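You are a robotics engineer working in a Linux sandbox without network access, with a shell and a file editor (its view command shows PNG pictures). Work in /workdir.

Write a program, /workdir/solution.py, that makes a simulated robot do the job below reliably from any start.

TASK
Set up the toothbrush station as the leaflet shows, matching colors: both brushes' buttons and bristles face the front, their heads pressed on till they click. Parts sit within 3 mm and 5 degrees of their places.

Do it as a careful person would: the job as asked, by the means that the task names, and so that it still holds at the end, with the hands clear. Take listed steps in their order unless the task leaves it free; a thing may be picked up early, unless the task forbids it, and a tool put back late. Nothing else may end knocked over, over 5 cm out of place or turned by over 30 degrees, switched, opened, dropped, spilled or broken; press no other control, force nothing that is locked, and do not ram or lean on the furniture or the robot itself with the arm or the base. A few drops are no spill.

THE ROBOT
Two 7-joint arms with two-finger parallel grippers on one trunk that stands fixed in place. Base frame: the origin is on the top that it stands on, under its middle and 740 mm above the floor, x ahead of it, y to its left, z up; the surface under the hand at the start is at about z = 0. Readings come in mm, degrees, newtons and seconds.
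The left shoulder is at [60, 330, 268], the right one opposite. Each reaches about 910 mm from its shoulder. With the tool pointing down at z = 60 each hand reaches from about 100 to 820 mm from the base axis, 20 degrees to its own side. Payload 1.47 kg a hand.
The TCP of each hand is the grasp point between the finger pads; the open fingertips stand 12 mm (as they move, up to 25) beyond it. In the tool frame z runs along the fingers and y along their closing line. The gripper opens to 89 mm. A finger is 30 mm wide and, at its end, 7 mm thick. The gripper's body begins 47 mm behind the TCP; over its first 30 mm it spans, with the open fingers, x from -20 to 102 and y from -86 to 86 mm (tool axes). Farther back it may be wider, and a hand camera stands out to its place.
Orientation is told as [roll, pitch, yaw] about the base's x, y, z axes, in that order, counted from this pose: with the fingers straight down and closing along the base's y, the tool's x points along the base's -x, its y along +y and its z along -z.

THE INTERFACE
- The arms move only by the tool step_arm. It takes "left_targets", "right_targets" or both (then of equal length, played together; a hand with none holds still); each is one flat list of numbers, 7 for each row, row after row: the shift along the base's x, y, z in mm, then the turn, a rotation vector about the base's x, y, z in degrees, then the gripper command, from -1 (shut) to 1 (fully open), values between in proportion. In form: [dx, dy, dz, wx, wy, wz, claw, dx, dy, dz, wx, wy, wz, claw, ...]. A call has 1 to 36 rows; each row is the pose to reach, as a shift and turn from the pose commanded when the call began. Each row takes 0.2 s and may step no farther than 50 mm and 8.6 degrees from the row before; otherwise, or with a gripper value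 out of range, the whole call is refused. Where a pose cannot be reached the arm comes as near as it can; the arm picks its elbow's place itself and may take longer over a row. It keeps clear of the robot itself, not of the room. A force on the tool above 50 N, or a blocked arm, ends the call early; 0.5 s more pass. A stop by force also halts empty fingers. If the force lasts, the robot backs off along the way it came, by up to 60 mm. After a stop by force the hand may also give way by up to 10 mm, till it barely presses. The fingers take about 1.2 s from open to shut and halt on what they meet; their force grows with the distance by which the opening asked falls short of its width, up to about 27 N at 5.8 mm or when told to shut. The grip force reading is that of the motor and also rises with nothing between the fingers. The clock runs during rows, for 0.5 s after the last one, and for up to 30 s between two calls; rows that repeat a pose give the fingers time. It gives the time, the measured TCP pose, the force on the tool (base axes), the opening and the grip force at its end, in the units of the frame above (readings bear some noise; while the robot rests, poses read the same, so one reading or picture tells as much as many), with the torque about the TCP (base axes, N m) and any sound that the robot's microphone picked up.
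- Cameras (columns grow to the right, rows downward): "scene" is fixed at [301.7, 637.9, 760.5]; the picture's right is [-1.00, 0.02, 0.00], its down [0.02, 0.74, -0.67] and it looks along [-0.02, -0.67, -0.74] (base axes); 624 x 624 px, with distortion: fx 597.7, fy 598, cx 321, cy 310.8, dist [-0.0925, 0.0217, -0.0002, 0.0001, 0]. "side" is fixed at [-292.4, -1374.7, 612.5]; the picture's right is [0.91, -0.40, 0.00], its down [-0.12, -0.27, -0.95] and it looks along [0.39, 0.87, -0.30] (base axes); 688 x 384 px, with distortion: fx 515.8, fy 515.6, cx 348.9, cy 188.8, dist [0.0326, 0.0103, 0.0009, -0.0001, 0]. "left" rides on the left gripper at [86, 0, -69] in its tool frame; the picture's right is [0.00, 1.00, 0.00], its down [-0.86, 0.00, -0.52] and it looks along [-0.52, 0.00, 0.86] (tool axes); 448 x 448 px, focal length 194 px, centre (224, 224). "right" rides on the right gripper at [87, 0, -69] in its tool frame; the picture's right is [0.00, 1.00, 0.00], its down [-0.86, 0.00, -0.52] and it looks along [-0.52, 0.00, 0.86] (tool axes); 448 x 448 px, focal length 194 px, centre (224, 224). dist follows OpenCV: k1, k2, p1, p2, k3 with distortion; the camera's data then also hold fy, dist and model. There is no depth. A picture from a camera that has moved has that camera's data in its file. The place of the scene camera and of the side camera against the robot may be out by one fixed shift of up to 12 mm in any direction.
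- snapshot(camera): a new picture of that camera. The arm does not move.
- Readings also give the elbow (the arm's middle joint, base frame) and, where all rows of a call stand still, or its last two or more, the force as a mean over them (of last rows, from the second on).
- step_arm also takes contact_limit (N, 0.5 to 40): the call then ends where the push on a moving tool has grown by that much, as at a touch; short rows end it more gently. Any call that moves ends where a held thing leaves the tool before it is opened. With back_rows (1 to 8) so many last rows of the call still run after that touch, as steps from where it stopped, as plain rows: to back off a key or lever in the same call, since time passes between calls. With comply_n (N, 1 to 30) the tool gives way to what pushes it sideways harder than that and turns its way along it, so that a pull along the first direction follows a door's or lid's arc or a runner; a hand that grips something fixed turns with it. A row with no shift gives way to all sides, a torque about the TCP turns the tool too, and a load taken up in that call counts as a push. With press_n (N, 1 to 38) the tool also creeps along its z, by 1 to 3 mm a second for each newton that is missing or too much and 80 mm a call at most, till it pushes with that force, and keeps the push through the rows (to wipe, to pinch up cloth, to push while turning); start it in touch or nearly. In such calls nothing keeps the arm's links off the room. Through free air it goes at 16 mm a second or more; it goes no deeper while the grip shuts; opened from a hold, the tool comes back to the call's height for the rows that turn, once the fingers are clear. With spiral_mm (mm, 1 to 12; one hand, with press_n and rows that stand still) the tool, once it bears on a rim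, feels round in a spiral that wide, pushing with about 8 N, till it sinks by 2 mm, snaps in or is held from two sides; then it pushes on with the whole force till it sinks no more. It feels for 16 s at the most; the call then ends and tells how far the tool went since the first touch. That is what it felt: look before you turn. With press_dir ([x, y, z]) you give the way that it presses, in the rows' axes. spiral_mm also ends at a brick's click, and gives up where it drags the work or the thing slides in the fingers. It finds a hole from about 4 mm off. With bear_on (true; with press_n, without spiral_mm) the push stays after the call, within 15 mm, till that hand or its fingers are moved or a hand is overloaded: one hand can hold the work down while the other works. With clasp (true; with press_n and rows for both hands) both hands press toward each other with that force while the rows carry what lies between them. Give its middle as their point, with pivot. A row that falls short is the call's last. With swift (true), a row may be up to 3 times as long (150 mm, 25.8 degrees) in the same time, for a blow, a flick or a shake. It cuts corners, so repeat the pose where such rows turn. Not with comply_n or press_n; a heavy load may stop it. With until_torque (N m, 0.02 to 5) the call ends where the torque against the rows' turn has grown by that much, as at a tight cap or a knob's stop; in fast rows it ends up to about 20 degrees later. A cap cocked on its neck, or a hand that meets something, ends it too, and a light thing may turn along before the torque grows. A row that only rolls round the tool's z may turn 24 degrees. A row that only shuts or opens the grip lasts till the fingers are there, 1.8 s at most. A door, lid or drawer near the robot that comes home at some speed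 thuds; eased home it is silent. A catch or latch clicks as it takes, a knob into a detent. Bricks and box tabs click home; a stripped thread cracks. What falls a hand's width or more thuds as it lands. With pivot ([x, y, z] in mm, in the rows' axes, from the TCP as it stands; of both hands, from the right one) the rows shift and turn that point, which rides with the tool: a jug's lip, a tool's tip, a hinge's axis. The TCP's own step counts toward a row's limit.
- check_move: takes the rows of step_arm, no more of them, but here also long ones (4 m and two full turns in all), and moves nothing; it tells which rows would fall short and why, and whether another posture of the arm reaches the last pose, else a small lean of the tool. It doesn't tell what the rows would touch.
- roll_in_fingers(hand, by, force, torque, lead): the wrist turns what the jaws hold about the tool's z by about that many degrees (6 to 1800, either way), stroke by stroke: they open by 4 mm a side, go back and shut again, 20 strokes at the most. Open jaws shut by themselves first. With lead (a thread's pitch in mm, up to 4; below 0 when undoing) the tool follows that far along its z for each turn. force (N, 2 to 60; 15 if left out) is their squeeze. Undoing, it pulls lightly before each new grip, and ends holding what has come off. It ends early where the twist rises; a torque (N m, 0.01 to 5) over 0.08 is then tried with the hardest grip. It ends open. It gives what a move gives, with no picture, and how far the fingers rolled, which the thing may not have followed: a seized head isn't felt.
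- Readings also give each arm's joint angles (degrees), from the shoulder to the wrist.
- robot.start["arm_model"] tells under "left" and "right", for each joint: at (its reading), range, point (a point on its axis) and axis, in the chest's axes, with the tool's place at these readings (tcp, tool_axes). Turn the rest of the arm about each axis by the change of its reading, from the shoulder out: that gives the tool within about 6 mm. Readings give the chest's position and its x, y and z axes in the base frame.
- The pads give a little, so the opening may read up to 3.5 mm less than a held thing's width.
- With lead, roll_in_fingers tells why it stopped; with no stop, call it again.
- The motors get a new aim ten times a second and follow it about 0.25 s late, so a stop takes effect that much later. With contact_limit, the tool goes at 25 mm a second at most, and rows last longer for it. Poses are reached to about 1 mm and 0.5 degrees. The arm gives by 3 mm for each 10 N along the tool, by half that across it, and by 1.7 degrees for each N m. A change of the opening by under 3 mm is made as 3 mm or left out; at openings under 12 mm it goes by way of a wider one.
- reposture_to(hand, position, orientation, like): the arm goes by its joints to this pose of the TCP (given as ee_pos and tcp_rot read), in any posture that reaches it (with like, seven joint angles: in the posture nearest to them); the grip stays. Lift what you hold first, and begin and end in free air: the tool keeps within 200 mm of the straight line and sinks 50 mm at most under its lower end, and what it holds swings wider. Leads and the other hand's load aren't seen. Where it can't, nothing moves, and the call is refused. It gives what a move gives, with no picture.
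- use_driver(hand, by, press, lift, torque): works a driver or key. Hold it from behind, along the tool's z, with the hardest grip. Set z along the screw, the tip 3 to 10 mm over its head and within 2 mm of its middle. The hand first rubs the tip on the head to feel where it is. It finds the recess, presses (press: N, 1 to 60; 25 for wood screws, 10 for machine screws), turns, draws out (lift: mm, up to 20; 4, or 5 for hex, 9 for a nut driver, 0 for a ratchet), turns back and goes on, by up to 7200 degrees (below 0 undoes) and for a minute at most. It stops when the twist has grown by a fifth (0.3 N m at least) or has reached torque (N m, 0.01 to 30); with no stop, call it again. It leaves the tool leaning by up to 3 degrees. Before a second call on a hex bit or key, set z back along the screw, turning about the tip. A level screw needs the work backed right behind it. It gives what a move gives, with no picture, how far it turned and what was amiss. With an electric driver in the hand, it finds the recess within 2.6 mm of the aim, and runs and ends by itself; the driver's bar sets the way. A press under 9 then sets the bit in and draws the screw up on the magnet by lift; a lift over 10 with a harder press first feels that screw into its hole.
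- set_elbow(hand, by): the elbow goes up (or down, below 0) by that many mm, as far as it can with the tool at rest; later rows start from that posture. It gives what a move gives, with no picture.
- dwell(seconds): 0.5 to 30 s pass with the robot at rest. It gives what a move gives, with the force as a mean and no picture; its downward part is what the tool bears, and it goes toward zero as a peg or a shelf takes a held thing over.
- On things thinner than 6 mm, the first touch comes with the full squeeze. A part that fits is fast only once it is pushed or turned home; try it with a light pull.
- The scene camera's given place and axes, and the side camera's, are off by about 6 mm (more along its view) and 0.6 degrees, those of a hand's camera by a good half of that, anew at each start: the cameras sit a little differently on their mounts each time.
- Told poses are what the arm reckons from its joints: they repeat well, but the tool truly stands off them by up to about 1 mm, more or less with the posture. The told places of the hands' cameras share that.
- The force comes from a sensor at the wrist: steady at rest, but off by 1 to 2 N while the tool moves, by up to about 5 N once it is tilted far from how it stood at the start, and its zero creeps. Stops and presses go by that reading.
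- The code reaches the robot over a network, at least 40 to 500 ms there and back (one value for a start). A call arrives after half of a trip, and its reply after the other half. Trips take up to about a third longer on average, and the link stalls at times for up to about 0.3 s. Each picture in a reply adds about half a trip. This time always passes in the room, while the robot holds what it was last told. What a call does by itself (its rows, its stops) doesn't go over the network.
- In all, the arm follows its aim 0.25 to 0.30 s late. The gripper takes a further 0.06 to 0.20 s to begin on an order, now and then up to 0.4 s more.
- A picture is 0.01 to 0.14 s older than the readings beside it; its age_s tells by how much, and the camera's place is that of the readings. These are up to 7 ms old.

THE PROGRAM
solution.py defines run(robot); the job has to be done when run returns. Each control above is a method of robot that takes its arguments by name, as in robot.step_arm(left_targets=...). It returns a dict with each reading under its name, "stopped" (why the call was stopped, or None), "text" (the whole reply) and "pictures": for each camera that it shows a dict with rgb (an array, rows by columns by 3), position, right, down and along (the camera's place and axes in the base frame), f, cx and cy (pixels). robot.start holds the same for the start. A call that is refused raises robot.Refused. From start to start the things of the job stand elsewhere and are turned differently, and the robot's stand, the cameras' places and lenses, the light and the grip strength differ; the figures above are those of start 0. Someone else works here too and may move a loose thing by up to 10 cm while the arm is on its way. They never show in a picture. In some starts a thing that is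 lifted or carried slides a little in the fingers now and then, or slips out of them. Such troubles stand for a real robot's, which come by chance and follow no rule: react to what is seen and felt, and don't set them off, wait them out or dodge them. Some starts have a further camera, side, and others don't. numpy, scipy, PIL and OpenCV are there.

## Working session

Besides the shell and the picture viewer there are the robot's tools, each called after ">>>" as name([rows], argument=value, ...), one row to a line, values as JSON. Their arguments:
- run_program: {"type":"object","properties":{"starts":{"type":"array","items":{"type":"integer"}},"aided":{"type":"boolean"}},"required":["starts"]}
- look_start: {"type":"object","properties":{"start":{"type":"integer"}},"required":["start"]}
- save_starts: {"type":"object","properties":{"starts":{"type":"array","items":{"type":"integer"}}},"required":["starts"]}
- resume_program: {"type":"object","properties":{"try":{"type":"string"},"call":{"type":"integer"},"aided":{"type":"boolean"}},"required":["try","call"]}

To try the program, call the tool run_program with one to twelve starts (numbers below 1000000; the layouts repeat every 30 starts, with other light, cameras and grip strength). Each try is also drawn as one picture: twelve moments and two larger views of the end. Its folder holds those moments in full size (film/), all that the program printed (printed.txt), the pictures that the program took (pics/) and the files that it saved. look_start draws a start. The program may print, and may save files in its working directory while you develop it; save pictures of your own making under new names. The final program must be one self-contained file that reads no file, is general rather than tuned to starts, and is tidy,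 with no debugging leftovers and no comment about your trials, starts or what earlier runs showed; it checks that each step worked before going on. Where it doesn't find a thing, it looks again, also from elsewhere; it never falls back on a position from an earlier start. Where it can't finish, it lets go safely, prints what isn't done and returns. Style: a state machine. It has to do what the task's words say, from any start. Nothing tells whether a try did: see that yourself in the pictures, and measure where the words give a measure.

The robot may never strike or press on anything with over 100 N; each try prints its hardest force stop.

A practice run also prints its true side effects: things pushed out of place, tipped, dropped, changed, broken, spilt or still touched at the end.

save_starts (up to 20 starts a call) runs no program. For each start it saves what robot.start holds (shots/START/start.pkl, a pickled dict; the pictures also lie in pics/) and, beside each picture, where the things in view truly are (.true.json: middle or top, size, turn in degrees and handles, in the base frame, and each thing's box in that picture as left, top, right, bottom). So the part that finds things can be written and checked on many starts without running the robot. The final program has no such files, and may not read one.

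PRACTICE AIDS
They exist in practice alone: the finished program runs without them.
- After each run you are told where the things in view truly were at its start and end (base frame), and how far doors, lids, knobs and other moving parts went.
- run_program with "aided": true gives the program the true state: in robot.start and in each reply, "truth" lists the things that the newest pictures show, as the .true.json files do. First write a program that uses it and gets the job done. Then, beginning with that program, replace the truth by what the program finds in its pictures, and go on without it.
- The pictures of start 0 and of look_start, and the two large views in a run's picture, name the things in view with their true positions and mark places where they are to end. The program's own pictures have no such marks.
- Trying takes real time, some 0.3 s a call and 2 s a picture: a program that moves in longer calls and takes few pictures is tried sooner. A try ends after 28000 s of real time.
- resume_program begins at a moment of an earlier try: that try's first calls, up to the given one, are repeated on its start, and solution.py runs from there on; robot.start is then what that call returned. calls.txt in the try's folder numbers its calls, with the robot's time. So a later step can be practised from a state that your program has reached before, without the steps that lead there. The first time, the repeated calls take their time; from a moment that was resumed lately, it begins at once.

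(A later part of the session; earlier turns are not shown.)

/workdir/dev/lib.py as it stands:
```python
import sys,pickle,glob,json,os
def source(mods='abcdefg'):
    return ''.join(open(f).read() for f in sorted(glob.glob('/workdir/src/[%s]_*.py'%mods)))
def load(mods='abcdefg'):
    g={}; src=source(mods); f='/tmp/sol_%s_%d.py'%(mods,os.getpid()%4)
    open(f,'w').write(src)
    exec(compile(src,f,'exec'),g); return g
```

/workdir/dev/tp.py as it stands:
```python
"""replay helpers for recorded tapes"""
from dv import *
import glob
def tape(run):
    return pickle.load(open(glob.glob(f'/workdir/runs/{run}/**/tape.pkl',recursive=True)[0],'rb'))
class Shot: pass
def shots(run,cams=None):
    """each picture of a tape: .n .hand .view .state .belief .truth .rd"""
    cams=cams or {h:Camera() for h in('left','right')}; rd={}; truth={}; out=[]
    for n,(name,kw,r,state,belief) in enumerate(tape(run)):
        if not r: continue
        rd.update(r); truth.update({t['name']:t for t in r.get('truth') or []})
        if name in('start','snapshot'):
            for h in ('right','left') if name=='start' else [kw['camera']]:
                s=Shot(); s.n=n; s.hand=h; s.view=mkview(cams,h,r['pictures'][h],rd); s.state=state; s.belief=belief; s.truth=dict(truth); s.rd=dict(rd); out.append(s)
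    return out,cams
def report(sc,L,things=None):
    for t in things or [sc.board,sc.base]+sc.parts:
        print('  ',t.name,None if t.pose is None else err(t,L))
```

```bash
cd /workdir/dev; cat build.py; echo ------; cat rp.py; echo ------; cat mc.py; echo -----; cat cl.sh pn.sh; ls /workdir /workdir/dev; ls /workdir/tries* 2>/dev/null | tail -50
```

```text
import sys; from lib import *
src=source()
if sys.argv[1:]!=['final']: src+=open('/workdir/dev/rec.py').read()
if sys.argv[1:2]==['drop']: src+=open('/workdir/dev/drop.py').read()+'\nDROPS='+sys.argv[2]+'\n'
open('/workdir/solution.py','w').write(src); print(len(src.splitlines()),'lines')
------
"""replay helpers: state of a run at a picture"""
from show import *
class FakeRobot:
    class Refused(Exception): pass
    def check_move(s,**k): return dict(text='every row')
def at(run,n):
    S,cams=shots(run); mounts(run,cams); s=next(x for x in S if x.n==n); sc=scene_of(s.belief); sc.walls=make_walls(sc.board)
    rd=dict(tape(run)[0][2]); rd.update(s.rd); arms=[Arm(FakeRobot(),rd,'right',-1),Arm(FakeRobot(),rd,'left',1)]
    return S,s,sc,Planner(sc,arms,lambda a:None)
def views(S,*ns): return [s.view for s in S if s.n in ns]
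def part(sc,name): return next(p for p in sc.parts if p.name==name)
------
"""python mc.py seed0 seed1 [v]: one part lies somewhere along its way; does the job get it into its seat?"""
from mock import *
class Done(Exception): pass
for seed in range(int(sys.argv[1]),int(sys.argv[2])):
    v=len(sys.argv)>3; rng=np.random.default_rng(seed); st=int(rng.integers(30)); k=int(rng.integers(1,10)); t0=time.process_time()
    m=Mock(st,'',seed,v); W=m.W
    for p in W.parts[:k]: p.pose=W.seat_pose(p); p.placed=True; p.clicked=p.clicks
    part=W.parts[k]; part.pose=pose((W.seat_pose(part)-part.pose)[:3,3]*rng.random())@part.pose
    free=m.free; m.free=lambda p,room=1: free(p,room); m.drop(part,35); c0=part.centre; d0=part.pose[:3,2]
    job=Job(m); sc=job.scene
    for a,b in zip([sc.board,sc.base]+sc.parts,[W.board,W.base]+W.parts): a.pose=b.pose.copy(); a.placed=b.placed; a.clicked=b.clicked
    for a in job.arms: q=m.mount[a.name]; a.camera.mount=np.r_[q[:3,3],turn_between(SAME,q)]
    sc.walls=make_walls(sc.board); sc.pegs=[p.pose[:3,3] for p in sc.parts if 'head' in p.name and not p.placed and p is not sc.parts[k]]; job.surveyed=True
    sc.forget(sc.parts[k]); trace(job,m,v); steps=[]; ns=job.planner.next_step
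    def next_step(p):
        if all(q.placed for q in sc.parts[:k+1]) or len(steps)>9: raise Done
        pl=ns(p); steps.append('-' if not pl else ('' if pl.part is p else pl.part.name[:6]+':')+('seat' if pl.goal.length else 'lay' if lean(pl.goal.pose)>45 else 'up')); return pl
    job.planner.next_step=next_step; job.find_station=job.choose
    import io,contextlib
    try:
        with contextlib.redirect_stdout(sys.stdout if v else io.StringIO()): job.run()
    except Done: pass
    except Exception:
        import traceback; traceback.print_exc()
    bad=[n for n,_ in m.verdict() if n in [p.name for p in W.parts[:k+1]]]
    print(seed,st,part.name,'BAD' if bad else 'ok',np.round(apply(inverse(W.base.pose),c0)[:2]),d0[:2],steps,[l for l in m.log if 'down' not in l],'sim %.0f cpu %.0f'%(m.t,time.process_time()-t0),flush=True)
-----
#!/bin/bash
# very compact log: cl.sh RUN from to
grep -v -E '^ +(fits|mounts)' /workdir/runs/$1/log.txt | awk -v a=${2:-0} -v b=${3:-9999} '{if($1 ~ /^[0-9]+$/) t=$1+0} t>=a && t<=b' | grep -v -E '^ +#' | grep -v -E ' (CARRY|RELEASE|LOSE|INSERT|PRESS) |CHOOSE +0.0s *$' | awk '/^        [a-z]/{ if($0 ~ /MISSING/ || $0 ~ /lean [0-9.]*\/([2-9][0-9]|1[0-9][0-9])/ || $0 ~ /err \[[^]]*[0-9][0-9]\./) print; next}1' | sed -e 's/ | base err [^|]*lean [0-9./]* *\(|\|$\)/ \1/' -e 's/  */ /g' -e 's/ open .* \(SEAT\|ASIDE\)/ \1/' -e 's/^ *\([0-9]*\) [0-9]* \([A-Z_]*\) [0-9.]*s/\1 \2/' | cut -c1-${4:-135}
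#!/bin/bash
# picture numbers between two times
awk -v a=$2 -v b=$3 '{if($1 ~ /^[0-9]+$/) t=$1+0} t>=a && t<b && /picture/ {printf "%s ", substr($1,2)}' /workdir/runs/$1/log.txt; echo
/workdir:
dev
pics
runs
shots
solution.py
src
start0
summ.py

/workdir/dev:
P0.pkl
base.py
build.py
cl.sh
colors.py
coverfit.py
crop.py
d_.py
drop.py
dv.py
e1.py
e2.py
e3.py
e4.py
e5.py
e6.py
e7.py
e8.py
e9.py
ed.py
ev_find.py
ev_gone.py
ev_held.py
exp1.py
exp3_tail.py
lay.py
lg.sh
lib.py
m1.py
m2.py
mc.py
meas.py
mk3.py
mock.py
mont.py
mounts.pkl
moves.py
pl.py
pn.sh
rec.py
rect.py
rp.py
show.py
t.py
t1.py
t10.py
t11.py
t2.py
t20.py
t21.py
t3.py
t4.py
t5.py
t6.py
t7.py
t8.py
t9.py
tp.py
vf.sh
```

```bash
cd /workdir/dev; cat mock.py; echo -----; cat show.py; cat ev_find.py
```

```text
"""offline stand-in for the robot: python mock.py START [flags m,s,d,b] [seed]"""
from dv import *
import copy
class Refused(Exception): pass
CAP={'drawer':1.7,'sand timer':1.1,'cover':3,'cup':2,'head':2.1,'handle':2}
PLAY={'drawer':1.6,'sand timer':.9,'cover':2.7,'cup':1,'head':.8,'handle':1.2}
def kind(t): return t.name if t.name in CAP else t.name.split()[-1]
MT=np.eye(4); MT[:3,:3]=np.array([[0,1,0],[-.857,0,-.515],[-.515,0,.857]]).T; MT[:3,:3]=Rotation.from_matrix(MT[:3,:3]).as_matrix(); MT[:3,3]=(86,0,-69)
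uu,vv=np.meshgrid(np.arange(448),np.arange(448)); RAYS=unit(np.stack([(uu-223.5)/194,(vv-223.5)/194,np.ones_like(uu,float)],-1))
def rgb_of(m):
    l,a,b=PALETTE[MATERIALS.index(m)] if m not in('hidden','lit') else (-1.8,.13,.13) if m=='hidden' else (.5,.135,.08); a+=-.15; b+=-.19; g=np.log(150)+l-(a+b)/3
    return np.exp([g+a,g,g+b])-10
class Mock:
    Refused=Refused
    def __init__(s,start,flags='',seed=0,verbose=False):
        s.rng=np.random.default_rng(start*100+seed); s.flags=flags; s.v=verbose; s.t=0; s.pics=0; s.log=[]; s.ncalls=0; s.spent=0; s.order=[]
        st=pickle.load(open(f'/workdir/shots/{start}/start.pkl','rb')); s.st=st; L=layout(start)
        s.W=Scene(); W=s.W
        for th in [W.board,W.base]+W.parts:
            t=L[TN[th.name]]; R=spin(Z,t['yaw']+90); tilt=t.get('tilt',0)
            if tilt>3: R=(spin(Y,-tilt) if tilt<45 else spin(Z,s.rng.uniform(0,360))@spin(Y,90))@R
            th.pose=pose(np.array(t['centre'])-apply(R,th.middle))@R
            if th is W.board: th.pose[2,3]=8
            elif tilt<=3: th.pose[2,3]=8.6
            elif tilt>45: th.pose[2,3]+=-apply(th.pose,th.corners)[:,2].min()
            else: th.pose[2,3]+=.3-apply(th.pose,th.corners)[:,2].min()
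        W.walls=make_walls(W.board); s.P=Planner(W,[],None)
        s.cmd={h:tool_of(st,h) for h in('left','right')}; s.at=dict(s.cmd); s.gap={h:88.8 for h in s.cmd}; s.held={h:None for h in s.cmd}
        s.mount={h:pose(s.rng.normal(0,1,3)*(2,2,5),s.rng.normal(0,.3,3)) for h in s.cmd}
        s.arm={h:Arm(None,st,h,1 if h=='left' else -1) for h in s.cmd}; s.moved=set(); s.fate={}
        s.start=s.readings(); s.start['arm_model']=st['arm_model']; s.start['pictures']={h:s.render(h) for h in s.cmd}
    def note(s,*a):
        m=' '.join(map(str,a))
        if not s.log or s.log[-1]!=m:
            s.log.append(m)
            if s.v: print('      MOCK',m)
    def readings(s,**k):
        r=dict(stopped=None,text='',time_s=s.t); r['chest position']=[0,0,268]
        for h,p in s.at.items():
            r[h+'_ee_pos']=list(np.round(p[:3,3],1)); r[h+'_tcp_rot']=list(np.round(Rotation.from_matrix((p@DOWN)[:3,:3]).as_euler('xyz',degrees=True),1))
            r[h+'_finger_gap']=s.gap[h]; r[h+'_joint angles']=[0]*6+[s.arm[h].posture(p)[2]-180]; r[h+'_elbow']=[0,0,500]; r[h+'_contact_force']=[0,0,0]
        r.update(k); return r
    def render(s,h):
        told=s.at[h]@MT; eye=pose(s.rng.normal(0,.3,3))@told@s.mount[h]
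        img=np.ones((448,448,3))*rgb_of('table'); dep=np.full((448,448),np.inf); items=[]
        for k in s.at: items+=[(so,s.at[k]) for so in gripper(round(s.gap[k]))[:-1]]
        for t in s.W.known(): items+=[(so,t.pose) for so in t.solids]
        items.sort(key=lambda x:x[0].material in('glass','lid'))
        for so,pl in items:
            loc=inverse(pl)@eye; c=apply(inverse(loc),so.corners)
            if (c[:,2]<5).all(): continue
            if (c[:,2]>5).all():
                u=223.5+194*c[:,:2]/c[:,2:]; lo=np.clip(np.floor(u.min(0)).astype(int),0,448); hi=np.clip(np.ceil(u.max(0)).astype(int)+1,0,448)
            else: lo,hi=(0,0),(448,448)
            sl=(slice(lo[1],hi[1]),slice(lo[0],hi[0])); r=RAYS[sl]
            if not r.size: continue
            rays=r.reshape(-1,3)@loc[:3,:3].T; d=so.hit(loc[:3,3],rays); ok=d<dep[sl].ravel()
            if not ok.any(): continue
            pts=loc[:3,3]+rays[ok]*d[ok,None]; n=so.normals[(pts@so.normals.T-so.offsets).argmax(1)]@pl[:3,:3].T
            col=(rgb_of(so.material)+10)*(.66+.34*(n@unit(np.array([-.3,.2,1]))))[:,None]-10; ok=ok.reshape(r.shape[:2])
            if so.material=='glass': col=.3*img[sl][ok]+.7*col
            img[sl][ok]=col; dep[sl][ok]=d.reshape(ok.shape)[ok]
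        img=cv2.GaussianBlur(img,(0,0),.8)+s.rng.normal(0,1.5,img.shape)
        return dict(rgb=np.clip(img,0,255).astype(np.uint8),position=told[:3,3],right=told[:3,0],down=told[:3,1],along=told[:3,2],f=194,cx=224,cy=224)
    def snapshot(s,camera):
        t0=time.process_time(); s.pics+=1; s.t+=.4; r=dict(pictures={camera:s.render(camera)}); s.spent+=time.process_time()-t0; return r
    def rows(s,kw):
        h='left' if 'left_targets' in kw else 'right'; a=np.array(kw[h+'_targets']).reshape(-1,7)
        if not 1<=len(a)<=36: s.note('REFUSED rows',len(a)); raise Refused()
        out=[]
        for r in a:
            p=pose(turn=r[3:6])@s.cmd[h]; p[:3,3]=s.cmd[h][:3,3]+r[:3]; out.append(p)
        return h,a,out
    def ok(s,h,p): return 138<s.arm[h].posture(p)[3]<645
    def check_move(s,**kw):
        h,a,rows=s.rows(kw); s.t+=.3
        bad=[i+1 for i,p in enumerate(rows) if not s.ok(h,p)]
        return dict(text='every row is in reach' if not bad else 'hand would fall short: row %d'%bad[0])
    def set_elbow(s,**k): return s.readings()
    def contact(s,h,tool,limit):
        W=s.W; part=s.held[h] and s.held[h][0]; skip=[part]
        if part:
            pl=tool@s.held[h][1]; off=W.offset(part,pl); k=kind(part)
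            if k=='drawer':
                loc=inverse(raised(W.seat_pose(part),1.8))@pl; tip=apply(loc,(72.4,0,0)); off=off._replace(beside=max(abs(tip[1]),abs(tip[2])))
            if off.beside<9 and off.short<(part.seat.length+4 if k=='drawer' else part.seat.hover) and off.lean<12:
                skip+=[W.base,part.seat.on]+([p for p in W.parts if p.placed and kind(p)=='head'] if k=='cover' else [])
                if off.short<part.seat.length:
                    if off.beside>CAP[k] and not s.inside: return 'rim %s %.1f'%(part.name,off.beside)
                    s.inside=True
                    if part.clicks and not part.clicked and off.short<12:
                        if (limit or 50)<12: return 'friction'
                        if off.short<2: part.clicked=True; s.heard='snap'
                    if off.short<0: return 'seat'
                else: s.inside=False
            else:
                pts=apply(pl,part.corners); low=pts[pts[:,2].argmin()]
                if low[2]<W.floor(low)-.6: return 'floor'
            for o in W.known(W.board,*skip):
                if np.linalg.norm(o.centre-apply(pl,part.middle))<250:
                    c=apply(inverse(pl)@o.pose,o.cloud()); c=c[((c>part.low)&(c<part.high)).all(1)]
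                    if len(c) and min(so.room(c).min() for so in part.solids)<-.8: return 'held %s hits %s'%(part.name,o.name)
        sh=bare_hand(round(s.gap[h]))
        for o in W.known(W.board,part):
            if np.linalg.norm(o.centre-tool[:3,3])<330 and sh.clearance([tool],apply(o.pose,o.cloud()),enough=-99)<-.3: return 'hand hits '+o.name
        if sh.clearance([tool],np.zeros((0,3)),W.walls,-99)<-.3: return 'hand hits wall'
    inside=False
    def drop(s,part,far):
        W=s.W; c=part.centre
        for k in range(300):
            R=spin(Z,s.rng.uniform(0,360))@spin(Y,0 if kind(part)=='drawer' else 90)@spin(Z,s.rng.choice([90,180,270]) if part.faced else 0)
            q=c+s.rng.normal(0,far+k/3,3); part.pose=pose(q-apply(R,part.middle))@R; part.pose[2,3]+=8-apply(part.pose,part.corners)[:,2].min()
            if s.free(part): return
    def free(s,part,room=6):
        W=s.W
        if (abs(apply(inverse(W.board.pose),part.centre)[:2])>BOARD_HALF-20).any(): return False
        return Shape(0,part,SAME,hand=False).clearance([part.pose],s.P.cloud(W.known(part)))>room
    def fingers(s,h,want):
        W=s.W; tool=s.at[h]
        if s.held[h]:
            if want>s.gap[h]:
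                part=s.held[h][0]; s.held[h]=None; s.gap[h]=want; off=W.offset(part,part.pose)
                if s.inside:
                    S=W.seat_pose(part); loc=inverse(S)@part.pose; lat=loc[:3,3]+off.short*part.seat.way; lat*=min(1,PLAY[kind(part)]/max(np.linalg.norm(lat),1e-6))
                    if kind(part)=='drawer': part.pose=S@pose((-max(0,off.short),lat[1],0))
                    else: part.pose=S@pose(lat+Z*(12 if part.clicks and not part.clicked else 0),Z*lean_and_yaw(loc)[1])
                    part.placed=True; s.order.append(part.name)
                else:
                    low=apply(part.pose,part.corners)[:,2].min()-W.floor(part.centre)
                    if low<5 and lean(part.pose)<8: part.pose=upright(part.pose); part.pose[2,3]=W.floor(part.centre)+.6; s.note('set down',part.name)
                    elif low<5 and lean(part.pose)>70: part.pose[2,3]-=low; s.note('laid down',part.name)
                    else: s.note('DROPPED by release',part.name,low); s.drop(part,20)
                s.inside=False
            return
        if want<s.gap[h]:
            tip=tip_reach(max(want,20))
            for p in W.parts:
                c=apply(inverse(tool)@p.pose,np.vstack([p.cloud()]+[so.points for so in p.solids])); c=c[(abs(c[:,0])<15)&(abs(c[:,1])<s.gap[h]/2+1)&(c[:,2]<tip)&(c[:,2]>tip-38)]
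                if len(c)>3 and np.ptp(c[:,1])>want:
                    rel=inverse(tool)@p.pose
                    ax=int(kind(p)=='drawer')
                    if kind(p) in('head','drawer') and abs(rel[1,ax])>.985 and np.ptp(c[:,1])<20 and (kind(p)=='drawer' or apply(inverse(rel),c)[:,2].min()>50):
                        m=c.mean(0); rel=pose(m)@pose(turn=np.degrees(np.cross(rel[:3,ax],Y*np.sign(rel[1,ax]))))@pose(-m)@rel; w=14.1 if kind(p)=='head' else 16
                        rel=pose(-Y*apply(rel,p.holds[0].at)[1])@rel
                    else: w=np.ptp(c[:,1]); rel=pose(-Y*(c[:,1].max()+c[:,1].min())/2)@rel
                    s.held[h]=[p,rel]; s.gap[h]=w; p.pose=tool@rel; s.inside=p.placed; p.placed=False; s.grab=tool[:3,3].copy(); s.grabpt=c.mean(0)
                    s.fate=dict(slide='s' in s.flags and s.rng.random()<.4,drop='d' in s.flags and s.rng.random()<.2,at=s.rng.uniform(40,200)); return
        s.gap[h]=want
    def disturb(s,h):
        W=s.W; tool=s.at[h]
        if s.held[h]:
            part,rel=s.held[h]
            if np.linalg.norm(tool[:3,3]-s.grab)>s.fate['at']:
                if s.fate.pop('slide',0):
                    d=inverse(tool)[:3,:3]@(-Z*s.rng.uniform(2,6)); d[1]=0; d[0]+=s.rng.normal(0,1.5); a=s.rng.normal(0,3)
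                    s.held[h][1]=pose(s.grabpt+d,Y*a)@pose(-s.grabpt)@rel; s.note('slide',part.name,d,round(a,1))
                if s.fate.pop('drop',0):
                    s.held[h]=None; s.gap[h]=0; s.drop(part,25); s.note('slip',part.name,part.centre); return True
        elif 'm' in s.flags and s.pics>=8:
            part=next((p for p in W.parts if not p.placed),None)
            if part and part not in s.moved and np.linalg.norm(part.centre-tool[:3,3])<s.rng.uniform(130,220):
                s.moved.add(part)
                if s.rng.random()<.4:
                    th=W.base if 'b' in s.flags and s.rng.random()<.4 else part; p0=th.pose
                    for k in range(60):
                        a=s.rng.uniform(0,6.3); th.pose=pose(s.rng.uniform(20,100)*np.array([np.cos(a),np.sin(a),0]))@p0@spin(Z,s.rng.normal(0,25 if th is part else 4))
                        if th is W.base:
                            if Shape(0,th,SAME,hand=False).clearance([th.pose],s.P.cloud([p for p in W.parts if not p.placed]))>15 and abs(th.centre[0]-W.board.centre[0]-20)<40: W.carry_along(p0); s.note('moved base',th.centre); break
                        elif lean(p0)<1 and s.free(part,12): s.note('moved',part.name,part.centre); break
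                    else: th.pose=p0
    def step_arm(s,contact_limit=None,**kw):
        t0=time.process_time(); r=s._step(contact_limit,kw); s.spent+=time.process_time()-t0; return r
    def _step(s,limit,kw):
        h,a,rows=s.rows(kw); s.ncalls+=1; s.heard=None; stop=None; s.t+=.8
        d=np.diff(np.vstack([np.zeros(6),a[:,:6]]),axis=0)
        if np.linalg.norm(d[:,:3],axis=1).max()>50 or max(angle_between(p,q) for p,q in zip([s.cmd[h]]+rows,rows))>8.6 or abs(a[:,6]).max()>1: s.note('REFUSED step'); raise Refused()
        want=(a[0,6]+1)*44.4
        if abs(want-s.gap[h])>1 and not(s.held[h] and want<s.gap[h]): s.fingers(h,want); s.t+=.5
        noise=pose(s.rng.normal(0,.33,3)) if abs(d).max()>.01 else s.at[h]@inverse(s.cmd[h])
        for row in rows:
            p0=s.cmd[h]; dist=distance(p0,row); s.t+=max(.2,dist/25 if limit else 0)
            if not s.ok(h,row): s.note('FELL SHORT',row[:3,3]); break
            w0,w1=s.arm[h].posture(p0)[2],s.arm[h].posture(row)[2]
            if abs(w0-w1)>180: s.note('WINDING',round(w0),round(w1))
            n=int(max(dist,2*angle_between(p0,row))/(.7 if limit else 12))+1
            for i in range(n):
                p=blend(p0,row,(i+1)/n); c=s.contact(h,noise@p,limit) if dist>.01 else None
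                if c and limit and not s.contact(h,s.at[h],limit): stop=c; break
                if c and not limit and c not in('seat','friction'): s.note('COLLISION',c)
                s.cmd[h]=p; s.at[h]=noise@p
                if s.held[h]:
                    q=s.held[h][0]; q.pose=s.at[h]@s.held[h][1]
                    if q.sand is not None and lean(q.pose)>140: q.pose=q.reversed; s.held[h][1]=inverse(s.at[h])@q.pose
            if stop:
                if stop not in('seat','friction','floor'): s.note('touch',stop)
                break
            if s.disturb(h): stop='the held thing left'; break
        k=dict(stopped=stop)
        if s.heard: k['heard']=s.heard
        return s.readings(**k)
    def verdict(s):
        W=s.W; bad=[]
        for p in W.parts:
            o=W.offset(p,p.pose)
            if max(abs(o.short),o.beside)>3 or max(o.lean,o.spun)>5 or p.clicks and not p.clicked: bad.append((p.name,np.array(o)))
        return bad
def trace(job,mock=None,verbose=True):
    def wrap(name):
        f=getattr(job,name)
        def g():
            t0=time.process_time(); sp=mock.spent
            try: return f()
            finally:
                p=job.plan; dt=time.process_time()-t0-(mock.spent-sp); x=''
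                if name=='choose' and p:
                    t=p.part.pose@p.grip if p.part.pose is not None else SAME; e=p.goal.pose@spin(Z,p.spin)@p.grip
                    x=f'{p.part.name} {p.arm.name} hold z{p.hold.at[2]} pick {np.r_[p.arm.posture(t)[0][:2],p.arm.posture(t)[1:]]} place {np.r_[p.arm.posture(e)[0][:2],p.arm.posture(e)[1:]]} open {p.opening} rel {p.release} {"SEAT" if p.goal.length else "ASIDE"}'
                if name in('survey','find'):
                    x=' '.join(f'{a.name}:{"--" if a.pose is None else np.round(np.linalg.norm(a.centre-b.centre),1)}' for a,b in zip([job.scene.base]+job.scene.parts,[mock.W.base]+mock.W.parts))
                if verbose: print(f'{mock.t:5.0f} {name:9s} {dt:4.1f}s',x)
        g.__name__=name; return g
    for n in 'find_station survey find choose approach grasp carry align replan put_down insert back_off press release verify lose recover give_up inspect finish'.split(): setattr(job,n,wrap(n))
if __name__=='__main__':
    starts=eval(sys.argv[1]); one=isinstance(starts,int); flags=sys.argv[2] if len(sys.argv)>2 else ''; seed=int(sys.argv[3]) if len(sys.argv)>3 else 0
    for st in [starts] if one else starts:
        t0=time.process_time(); m=Mock(st,flags,seed,one); job=Job(m); trace(job,m,one)
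        try: job.run()
        except Exception:
            import traceback; traceback.print_exc()
        print('START',st,flags,seed,'BAD' if m.verdict() else 'ok',m.verdict(),'sim %.0f pics %d calls %d cpu %.0f'%(m.t,m.pics,m.ncalls,time.process_time()-t0-m.spent),'' if one else m.log,flush=True)
-----
"""python show.py RUN n1 n2 ... : pictures of a tape with the beliefs that followed drawn in"""
from tp import *
import re, os
def logfile(run): return next(f for f in (f'/workdir/runs/{run}/log.txt',f'/workdir/runs/{run}/printed.txt') if os.path.exists(f))
def mounts(run,cams):
    m=[eval(l.split('mounts')[1]) for l in open(logfile(run)) if l.strip().startswith('mounts')]
    if m: cams["right"].mount,cams["left"].mount=map(np.array,m[min(1,len(m)-1)])
class Hand:
    def __init__(s,n): s.name=n
def scene_of(belief):
    sc=Scene()
    for t in [sc.board,sc.base]+sc.parts:
        t.pose,h,t.placed=belief[t.name]; t.holder=h and Hand(h)
        if h: t.pivot=np.array(t.holds[0].at,float)
    return sc
if __name__=='__main__':
    run=sys.argv[1]; S,cams=shots(run); mounts(run,cams); ims=[]; raw='raw' in sys.argv; sca=next((float(a[1:]) for a in sys.argv if a[0]=='x'),2)
    for s in S:
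        if str(s.n) in sys.argv[2:]:
            sc=scene_of(s.belief)
            im=overlay(s.view,sc.known(),s=2) if not raw else np.ascontiguousarray(cv2.resize(s.view.rgb[::-1,::-1,::-1].astype(np.uint8),None,fx=2,fy=2,interpolation=cv2.INTER_CUBIC))
            im=cv2.resize(im,None,fx=sca/2,fy=sca/2,interpolation=cv2.INTER_AREA); cv2.putText(im,f'{s.n} {s.hand} {s.state}',(5,20),0,.6,(0,0,255),2); ims.append(im)
    sheet(ims,min(len(ims),max(1,int(2000/448/sca))))
"""scores of true and false finds on the find/survey view groups"""
from show import *
def best(sc,thing,views,area):
    ev=Evidence(views,sc.known(thing)); out=[]
    for batch in sc.guesses(thing,ev,area):
        for floor,thing.pose in batch:
            m=sc.settle(thing,views,floor); out.append((m.share+ev.agreement(thing),m.share,m.length,thing.pose))
        if max(o[0] for o in out)>1.2: break
    return max([o for o in out if o[1]>.42 and o[2]>40],key=lambda o:o[0],default=None)
T={};F=[]
for run in sys.argv[1:]:
    S,cams=shots(run); mounts(run,cams); groups=[]; seen=[]
    for a,s in zip(S,S[1:]):
        if s.state=='find':
            if a.state!='find' or s.n-a.n>3: groups.append([])
            groups[-1].append(s)
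    for g in groups:
        s=g[-1]; key=(s.hand,*np.round(s.view.tool[:2,3]/40))
        if key in seen or len(g)<2: continue
        seen.append(key); sc=scene_of(s.belief); views=[x.view for x in g]; c=np.mean([v.tool[:3,3] for v in views],0)
        tt=s.truth[TN['base']]; sc.base.pose=pose(np.array(tt['centre'])-(0,0,25))@spin(Z,tt['yaw']+90)
        for t in [sc.base]+sc.parts:
            if t.holder: continue
            p0=t.pose; t.pose=None; tc=np.array(s.truth[TN[t.name]]['centre']); o=best(sc,t,views,square(c,200)); t.pose=p0
            inside=(abs(tc-c)[:2]<170).all()
            if o and np.linalg.norm(apply(o[3],t.middle)-tc)<8: T.setdefault(t.name,[]).append('%.2f/%.2f'%o[:2])
            elif o: F.append((run[4:],s.n,t.name,'%.2f/%.2f/%.0f'%o[:3],'lean %.0f'%lean(o[3]),'off %.0f'%np.linalg.norm(apply(o[3],t.middle)-tc),'IN' if inside else ''))
            elif inside: T.setdefault(t.name,[]).append('MISS%s#%d'%(run[9:],s.n))
for k,v in T.items(): print(k,' '.join(sorted(v)))
for f in F: print(*f)
```

```bash
cd /workdir/dev; cat ed.py; cat rec.py; cat drop.py; cat tp.py; cat dv.py | head -60; ls /workdir/runs | tail -22
```

```text
def edit(p,*pairs):
    p=p if p.startswith('/') else '/workdir/'+p
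    s=open(p).read()
    for a,b in pairs:
        assert s.count(a)==1,(p,a,s.count(a)); s=s.replace(a,b)
    open(p,'w').write(s)


# ====================================================================== development recorder (not in the final file)
import pickle, time, traceback
np.set_printoptions(precision=1, suppress=True, linewidth=220)
TN={'board':'toothbrush board','base':'toothbrush station base','drawer':'drip drawer','sand timer':'sand timer','cover':'brush head cover','cup':'upturned gargle cup','blue handle':'blue toothbrush handle','pink handle':'pink toothbrush handle',**{c+' head':c+' brush head' for c in('green','yellow','blue','pink')}}
import builtins
LOG=open('log.txt','w')
def print(*a):
    builtins.print(*a,file=LOG,flush=True)
    if str(a[0]).startswith(('Not in','The tooth','Traceback','DROP')): builtins.print(*a)
class Tape:
    def __init__(s,robot):
        s.r=robot; s.Refused=robot.Refused; s.truth={}; s.t=0; s.state=''; s.job=None
        s.start=dict(robot.start); s.start['pictures']={k:v for k,v in robot.start['pictures'].items() if k in('left','right')}
        s.calls=[('start',{},s.start,'',None)]; s.see(s.start)
    def see(s,r):
        s.truth.update({t['name']:t for t in r.get('truth') or []}); s.t=r.get('time_s',s.t)
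    def __getattr__(s,name):
        def call(**kw):
            try: r=getattr(s.r,name)(**kw)
            except s.Refused as e:
                print('      REFUSED',name,e); s.calls.append((name,kw,None,s.state,None)); raise
            sc=s.job.scene; belief={t.name:(None if t.pose is None else t.pose.copy(),t.holder and t.holder.name,t.placed) for t in [sc.board,sc.base]+sc.parts} if name=='snapshot' else None
            s.calls.append((name,kw,r,s.state,belief)); s.see(r); n=len(s.calls)-1
            if name=='step_arm':
                h='left' if 'left_targets' in kw else 'right'; arm=next(a for a in s.job.arms if a.name==h)
                miss=np.array(r[h+'_ee_pos'])-arm.aim[:3,3]-kw[h+'_targets'][-7:-4]
                print(f'      #{n} {h[0]} rows {len(kw[h+"_targets"])//7} lim {kw.get("contact_limit")} at',r[h+'_ee_pos'],r[h+'_tcp_rot'],'miss',miss,'F',r[h+'_contact_force'],'gap',r[h+'_finger_gap'],'elb',round(r[h+'_elbow'][2]),'J7',round(r[h+'_joint angles'][6]),(r['stopped'] or '')[:90].replace("the force on the tool changed by as much as was asked; the comman","touch"),r.get('heard',''))
            elif name=='check_move':
                if 'every row' not in r['text']: print(f'      #{n} check',r['text'][:300].replace('\n',' | '))
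            elif name!='snapshot': print(f'      #{n}',name,kw)
            else: print(f'      #{n} picture {kw["camera"]}', 'readings' if 'left_ee_pos' in r else '')
            return r
        return call
    def err(s,th):
        t=s.truth.get(TN[th.name])
        if th.pose is None: return th.name+' MISSING'
        p=th.holder.tool@th.pose if th.holder else th.pose; c=apply(p,th.middle)
        if t is None: return f'{th.name} at {c} yaw {lean_and_yaw(p)[1]:.0f} lean {lean(p):.0f}'
        return f"{th.name} err {c-t['centre']}"+(f" yaw {nearest_turn(lean_and_yaw(p)[1]-t['yaw']-90):.1f}" if th.faced else '')+f" lean {lean(p):.1f}/{t.get('tilt')}"
def run(robot):
    tape=Tape(robot); job=tape.job=Job(tape); sc=job.scene; T0=time.time(); notes=[]
    def wrap(name):
        f=getattr(job,name)
        def g():
            tape.state=name; t0=time.process_time(); p0=job.plan; del notes[:]
            try: return f()
            finally:
                p=job.plan; x=''
                if name in('choose','replan','put_down') and p and p is not p0 and p.part.pose is not None:
                    t=p.arm.aim if p.part.holder else p.part.pose@p.grip; e=p.goal.pose@spin(Z,p.spin)@p.grip
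                    x=f'{p.part.name} {p.arm.name} hold z{p.hold.at[2]} pick {np.r_[p.arm.posture(t)[0][:2],p.arm.posture(t)[1:]]} place {np.r_[p.arm.posture(e)[0][:2],p.arm.posture(e)[1:]]} open {p.opening} rel {p.release} {"SEAT" if p.goal.length else "ASIDE"}'
                elif name in('find_station','survey','find','inspect'):
                    x=''.join('\n        '+tape.err(t) for t in [sc.board,sc.base]+sc.parts*(name!='find_station'))+'\n        mounts '+str([np.round(a.camera.mount,2).tolist() for a in job.arms])
                elif p and name in('approach','align','verify','insert','press','grasp'):
                    x=tape.err(p.part)+' | '+tape.err(sc.base)
                    if name=='align' and p.part.holder: d=p.part.pose@p.grip; x+=f' | in hand {apply(p.part.pose,p.part.pivot)-apply(inverse(p.grip),p.part.pivot)} {turn_between(SAME,d)}'
                    if name in('insert','press') and p.part.holder: x+=f' | out {job.still_out():.1f}'
                    if name=='verify' and p.part.pose is not None and sc.base.pose is not None: x+=f' | off {np.array(sc.offset(p.part,p.part.pose))} placed {p.part.placed}'
                if notes and name!='survey': x+='\n        fits '+' '.join(notes)
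                print(f'{tape.t:5.0f} {time.time()-T0:5.0f} {name.upper():9s} {time.process_time()-t0:.1f}s',x)
        return g
    for n in 'find_station survey find choose approach grasp carry align replan put_down insert back_off press release verify lose recover give_up inspect finish'.split():
        if hasattr(job,n): setattr(job,n,wrap(n))
    refine,forget=sc.refine,sc.forget
    def refine2(thing,*a,**k):
        m=refine(thing,*a,**k); notes.append(f'{thing.name}:{m.share:.2f}/{m.length:.0f}'); return m
    def forget2(thing): print('      FORGET',thing.name); forget(thing)
    sc.refine,sc.forget=refine2,forget2
    if 'sabotage' in globals(): sabotage(job,tape)
    try: job.run()
    except Exception: print(traceback.format_exc())
    finally: pickle.dump(tape.calls,open('tape.pkl','wb'))


def sabotage(job,tape):
    """dev only: handles a subset of the parts, and opens the fingers once on the way with some of them"""
    rng=np.random.default_rng(int(tape.start['pictures']['left']['rgb'].sum())); sc=job.scene
    cx=tape.truth[TN['base']]['centre']; key=next((k for k in DROPS if isinstance(k,tuple) and np.allclose(tape.truth[TN['drawer']]['centre'][:2],k,atol=2)),'*')
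    todo=DROPS[key]
    if isinstance(todo,int): chosen=rng.choice(10,todo,replace=False,p=np.array([1,2,2,2,1,1,2,2,2,2])/17); todo=[p.name+'!'*(i in chosen) for i,p in enumerate(sc.parts)]
    pending={n.rstrip('!'):n.count('!') for n in todo}
    skipped=[p for p in sc.parts if p.name not in pending]
    choose,inspect=job.choose,job.inspect
    class Parts(list): pass
    def choose2():
        if tape.t>DROPS.get('time',430): print('DROP test: out of time'); return job.finish
        for p in skipped:
            p.placed=True
        nxt=choose()
        if nxt==job.finish:
            p=next((p for p in sc.parts if not p.placed),None)
            if p and not job.ending: print('DROP test: gave up on',p.name); job.tries[p]=0; skipped.extend(q for q in sc.parts if q is p or q.seat.on is p); return job.choose
        for p in skipped: p.placed=False
        return job.finish if nxt==job.inspect and skipped else nxt
    job.choose=choose2
    nxt0=job.planner.next_step
    def next_step(part):
        for p in skipped: p.placed=False
        return nxt0(part)
    job.planner.next_step=next_step
    for arm in job.arms:
        def move(path,stride=45,arm=arm,f=arm.move):
            p=job.held
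            if tape.state=='carry' and p and p.holder is arm and pending.get(p.name) and job.plan.goal.length:
                pending[p.name]-=1; rows=rows_through(arm.aim,path,stride); k=int(rng.integers(2,len(rows)))
                k=min(max(k,5),len(rows)-1,18); kw=arm.targets(rows[:k+3]); flat=kw[arm.name+'_targets']; arm.opening=min(arm.gap+16,88)
                for i in range(k,len(flat)//7): flat[7*i+6]=2*arm.opening/88.8-1
                arm.readings.update(tape.step_arm(**kw)); arm.aim=arm.tool; print('DROP',p.name,'near',apply(arm.tool@p.pose,p.middle)); raise Halted
            f(path,stride)
        arm.move=move
"""replay helpers for recorded tapes"""
from dv import *
import glob
def tape(run):
    return pickle.load(open(glob.glob(f'/workdir/runs/{run}/**/tape.pkl',recursive=True)[0],'rb'))
class Shot: pass
def shots(run,cams=None):
    """each picture of a tape: .n .hand .view .state .belief .truth .rd"""
    cams=cams or {h:Camera() for h in('left','right')}; rd={}; truth={}; out=[]
    for n,(name,kw,r,state,belief) in enumerate(tape(run)):
        if not r: continue
        rd.update(r); truth.update({t['name']:t for t in r.get('truth') or []})
        if name in('start','snapshot'):
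            for h in ('right','left') if name=='start' else [kw['camera']]:
                s=Shot(); s.n=n; s.hand=h; s.view=mkview(cams,h,r['pictures'][h],rd); s.state=state; s.belief=belief; s.truth=dict(truth); s.rd=dict(rd); out.append(s)
    return out,cams
def report(sc,L,things=None):
    for t in things or [sc.board,sc.base]+sc.parts:
        print('  ',t.name,None if t.pose is None else err(t,L))
"""dev helpers: views from saved data, overlays, truth poses"""
import sys,time,pickle,json; sys.path.insert(0,'/workdir/dev')
from lib import *
from lay import layout
G=load(); globals().update(G)
def tool_of(rd,h):
    r=rd[h+'_tcp_rot']; return tool_pose(rd[h+'_ee_pos'],r[2],r[1],r[0])
def mkview(cams,h,pic,rd):
    return View(cams[h],pic,tool_of(rd,h),[(gripper(int(round(rd[k+'_finger_gap']))),tool_of(rd,k)) for k in('left','right')])
def start_views(s,cams):
    st=pickle.load(open(f'/workdir/shots/{s}/start.pkl','rb'))
    return [mkview(cams,h,st['pictures'][h],st) for h in('left','right')]
TN={'board':'toothbrush board','base':'toothbrush station base','drawer':'drip drawer','sand timer':'sand timer','cover':'brush head cover','cup':'upturned gargle cup','blue handle':'blue toothbrush handle','pink handle':'pink toothbrush handle',**{c+' head':c+' brush head' for c in('green','yellow','blue','pink')}}
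def err(th,L,p=None):
    t=L.get(TN[th.name]); p=th.pose if p is None else p
    if t is None: return None
    c=apply(p,th.middle); dy=nearest_turn(lean_and_yaw(p)[1]-t['yaw']-90) if th.faced else 0
    return np.r_[c-t['centre'],dy,lean(p)-t.get('tilt',0)]
def overlay(v,things,show=None,s=2,crop=None,hands=False,reach=1.5):
    im=cv2.resize(v.rgb[...,::-1].astype(np.uint8),None,fx=s,fy=s,interpolation=cv2.INTER_CUBIC)
    def dot(u,c): cv2.circle(im,tuple(np.round(((u+.5)*s-.5)*4).astype(int)),3,c,-1,cv2.LINE_AA,2)
    for th in (show or things):
        e=find_edges(v,th,things,reach)
        if e is None: continue
        for u,m,c,st in zip(v.pixels(e.points),e.miss,e.clear,e.step): dot(u,(255,200,0) if c<.4 else (0,255,0) if abs(m-v.sway[3]*st)<.9 else (0,0,255))
    if hands:
        for sol,pl in v.hands:
            for so in sol:
                loc=apply(inverse(v.pose)@pl,so.rings)
                if (loc[...,2]>10).all():
                    u=((v.pixels(loc)+.5)*s-.5).astype(np.int32); cv2.polylines(im,[np.ascontiguousarray(q) for q in list(u)+list(u.transpose(1,0,2))],True,(0,255,255),1)
    if crop is not None: im=im[crop[1]*s:crop[3]*s,crop[0]*s:crop[2]*s]
    return np.ascontiguousarray(im[::-1,::-1])
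def sheet(ims,cols=3,out='/tmp/m.png'):
    ims=list(ims)
    while len(ims)%cols: ims.append(np.zeros_like(ims[0]))
    cv2.imwrite(out,np.vstack([np.hstack(ims[i:i+cols]) for i in range(0,len(ims),cols)]))
np.set_printoptions(precision=1,suppress=True,linewidth=200)
def true_things(L):
    board=make_board(); base=make_base(); parts=make_parts(base); out=[]
    for th in [board,base]+parts:
        t=L.get(TN[th.name])
        if t is None or (t.get('tilt',0)>3 and th.name!='drawer'): continue
        R=spin(Z,t['yaw']+90); th.pose=pose(np.array(t['centre'])-apply(R,th.middle))@R
        if th is board: th.pose[2,3]=8
        out.append(th)
    return out
019_start51
020_start0
021_start10
021_start12
021_start21
021_start29
021_start42
021_start59
022_start12
023_start12
024_start62
024_start67
024_start72
024_start78
025_start33
025_start39
025_start43
025_start47
026_start61
026_start65
026_start68
026_start74
```

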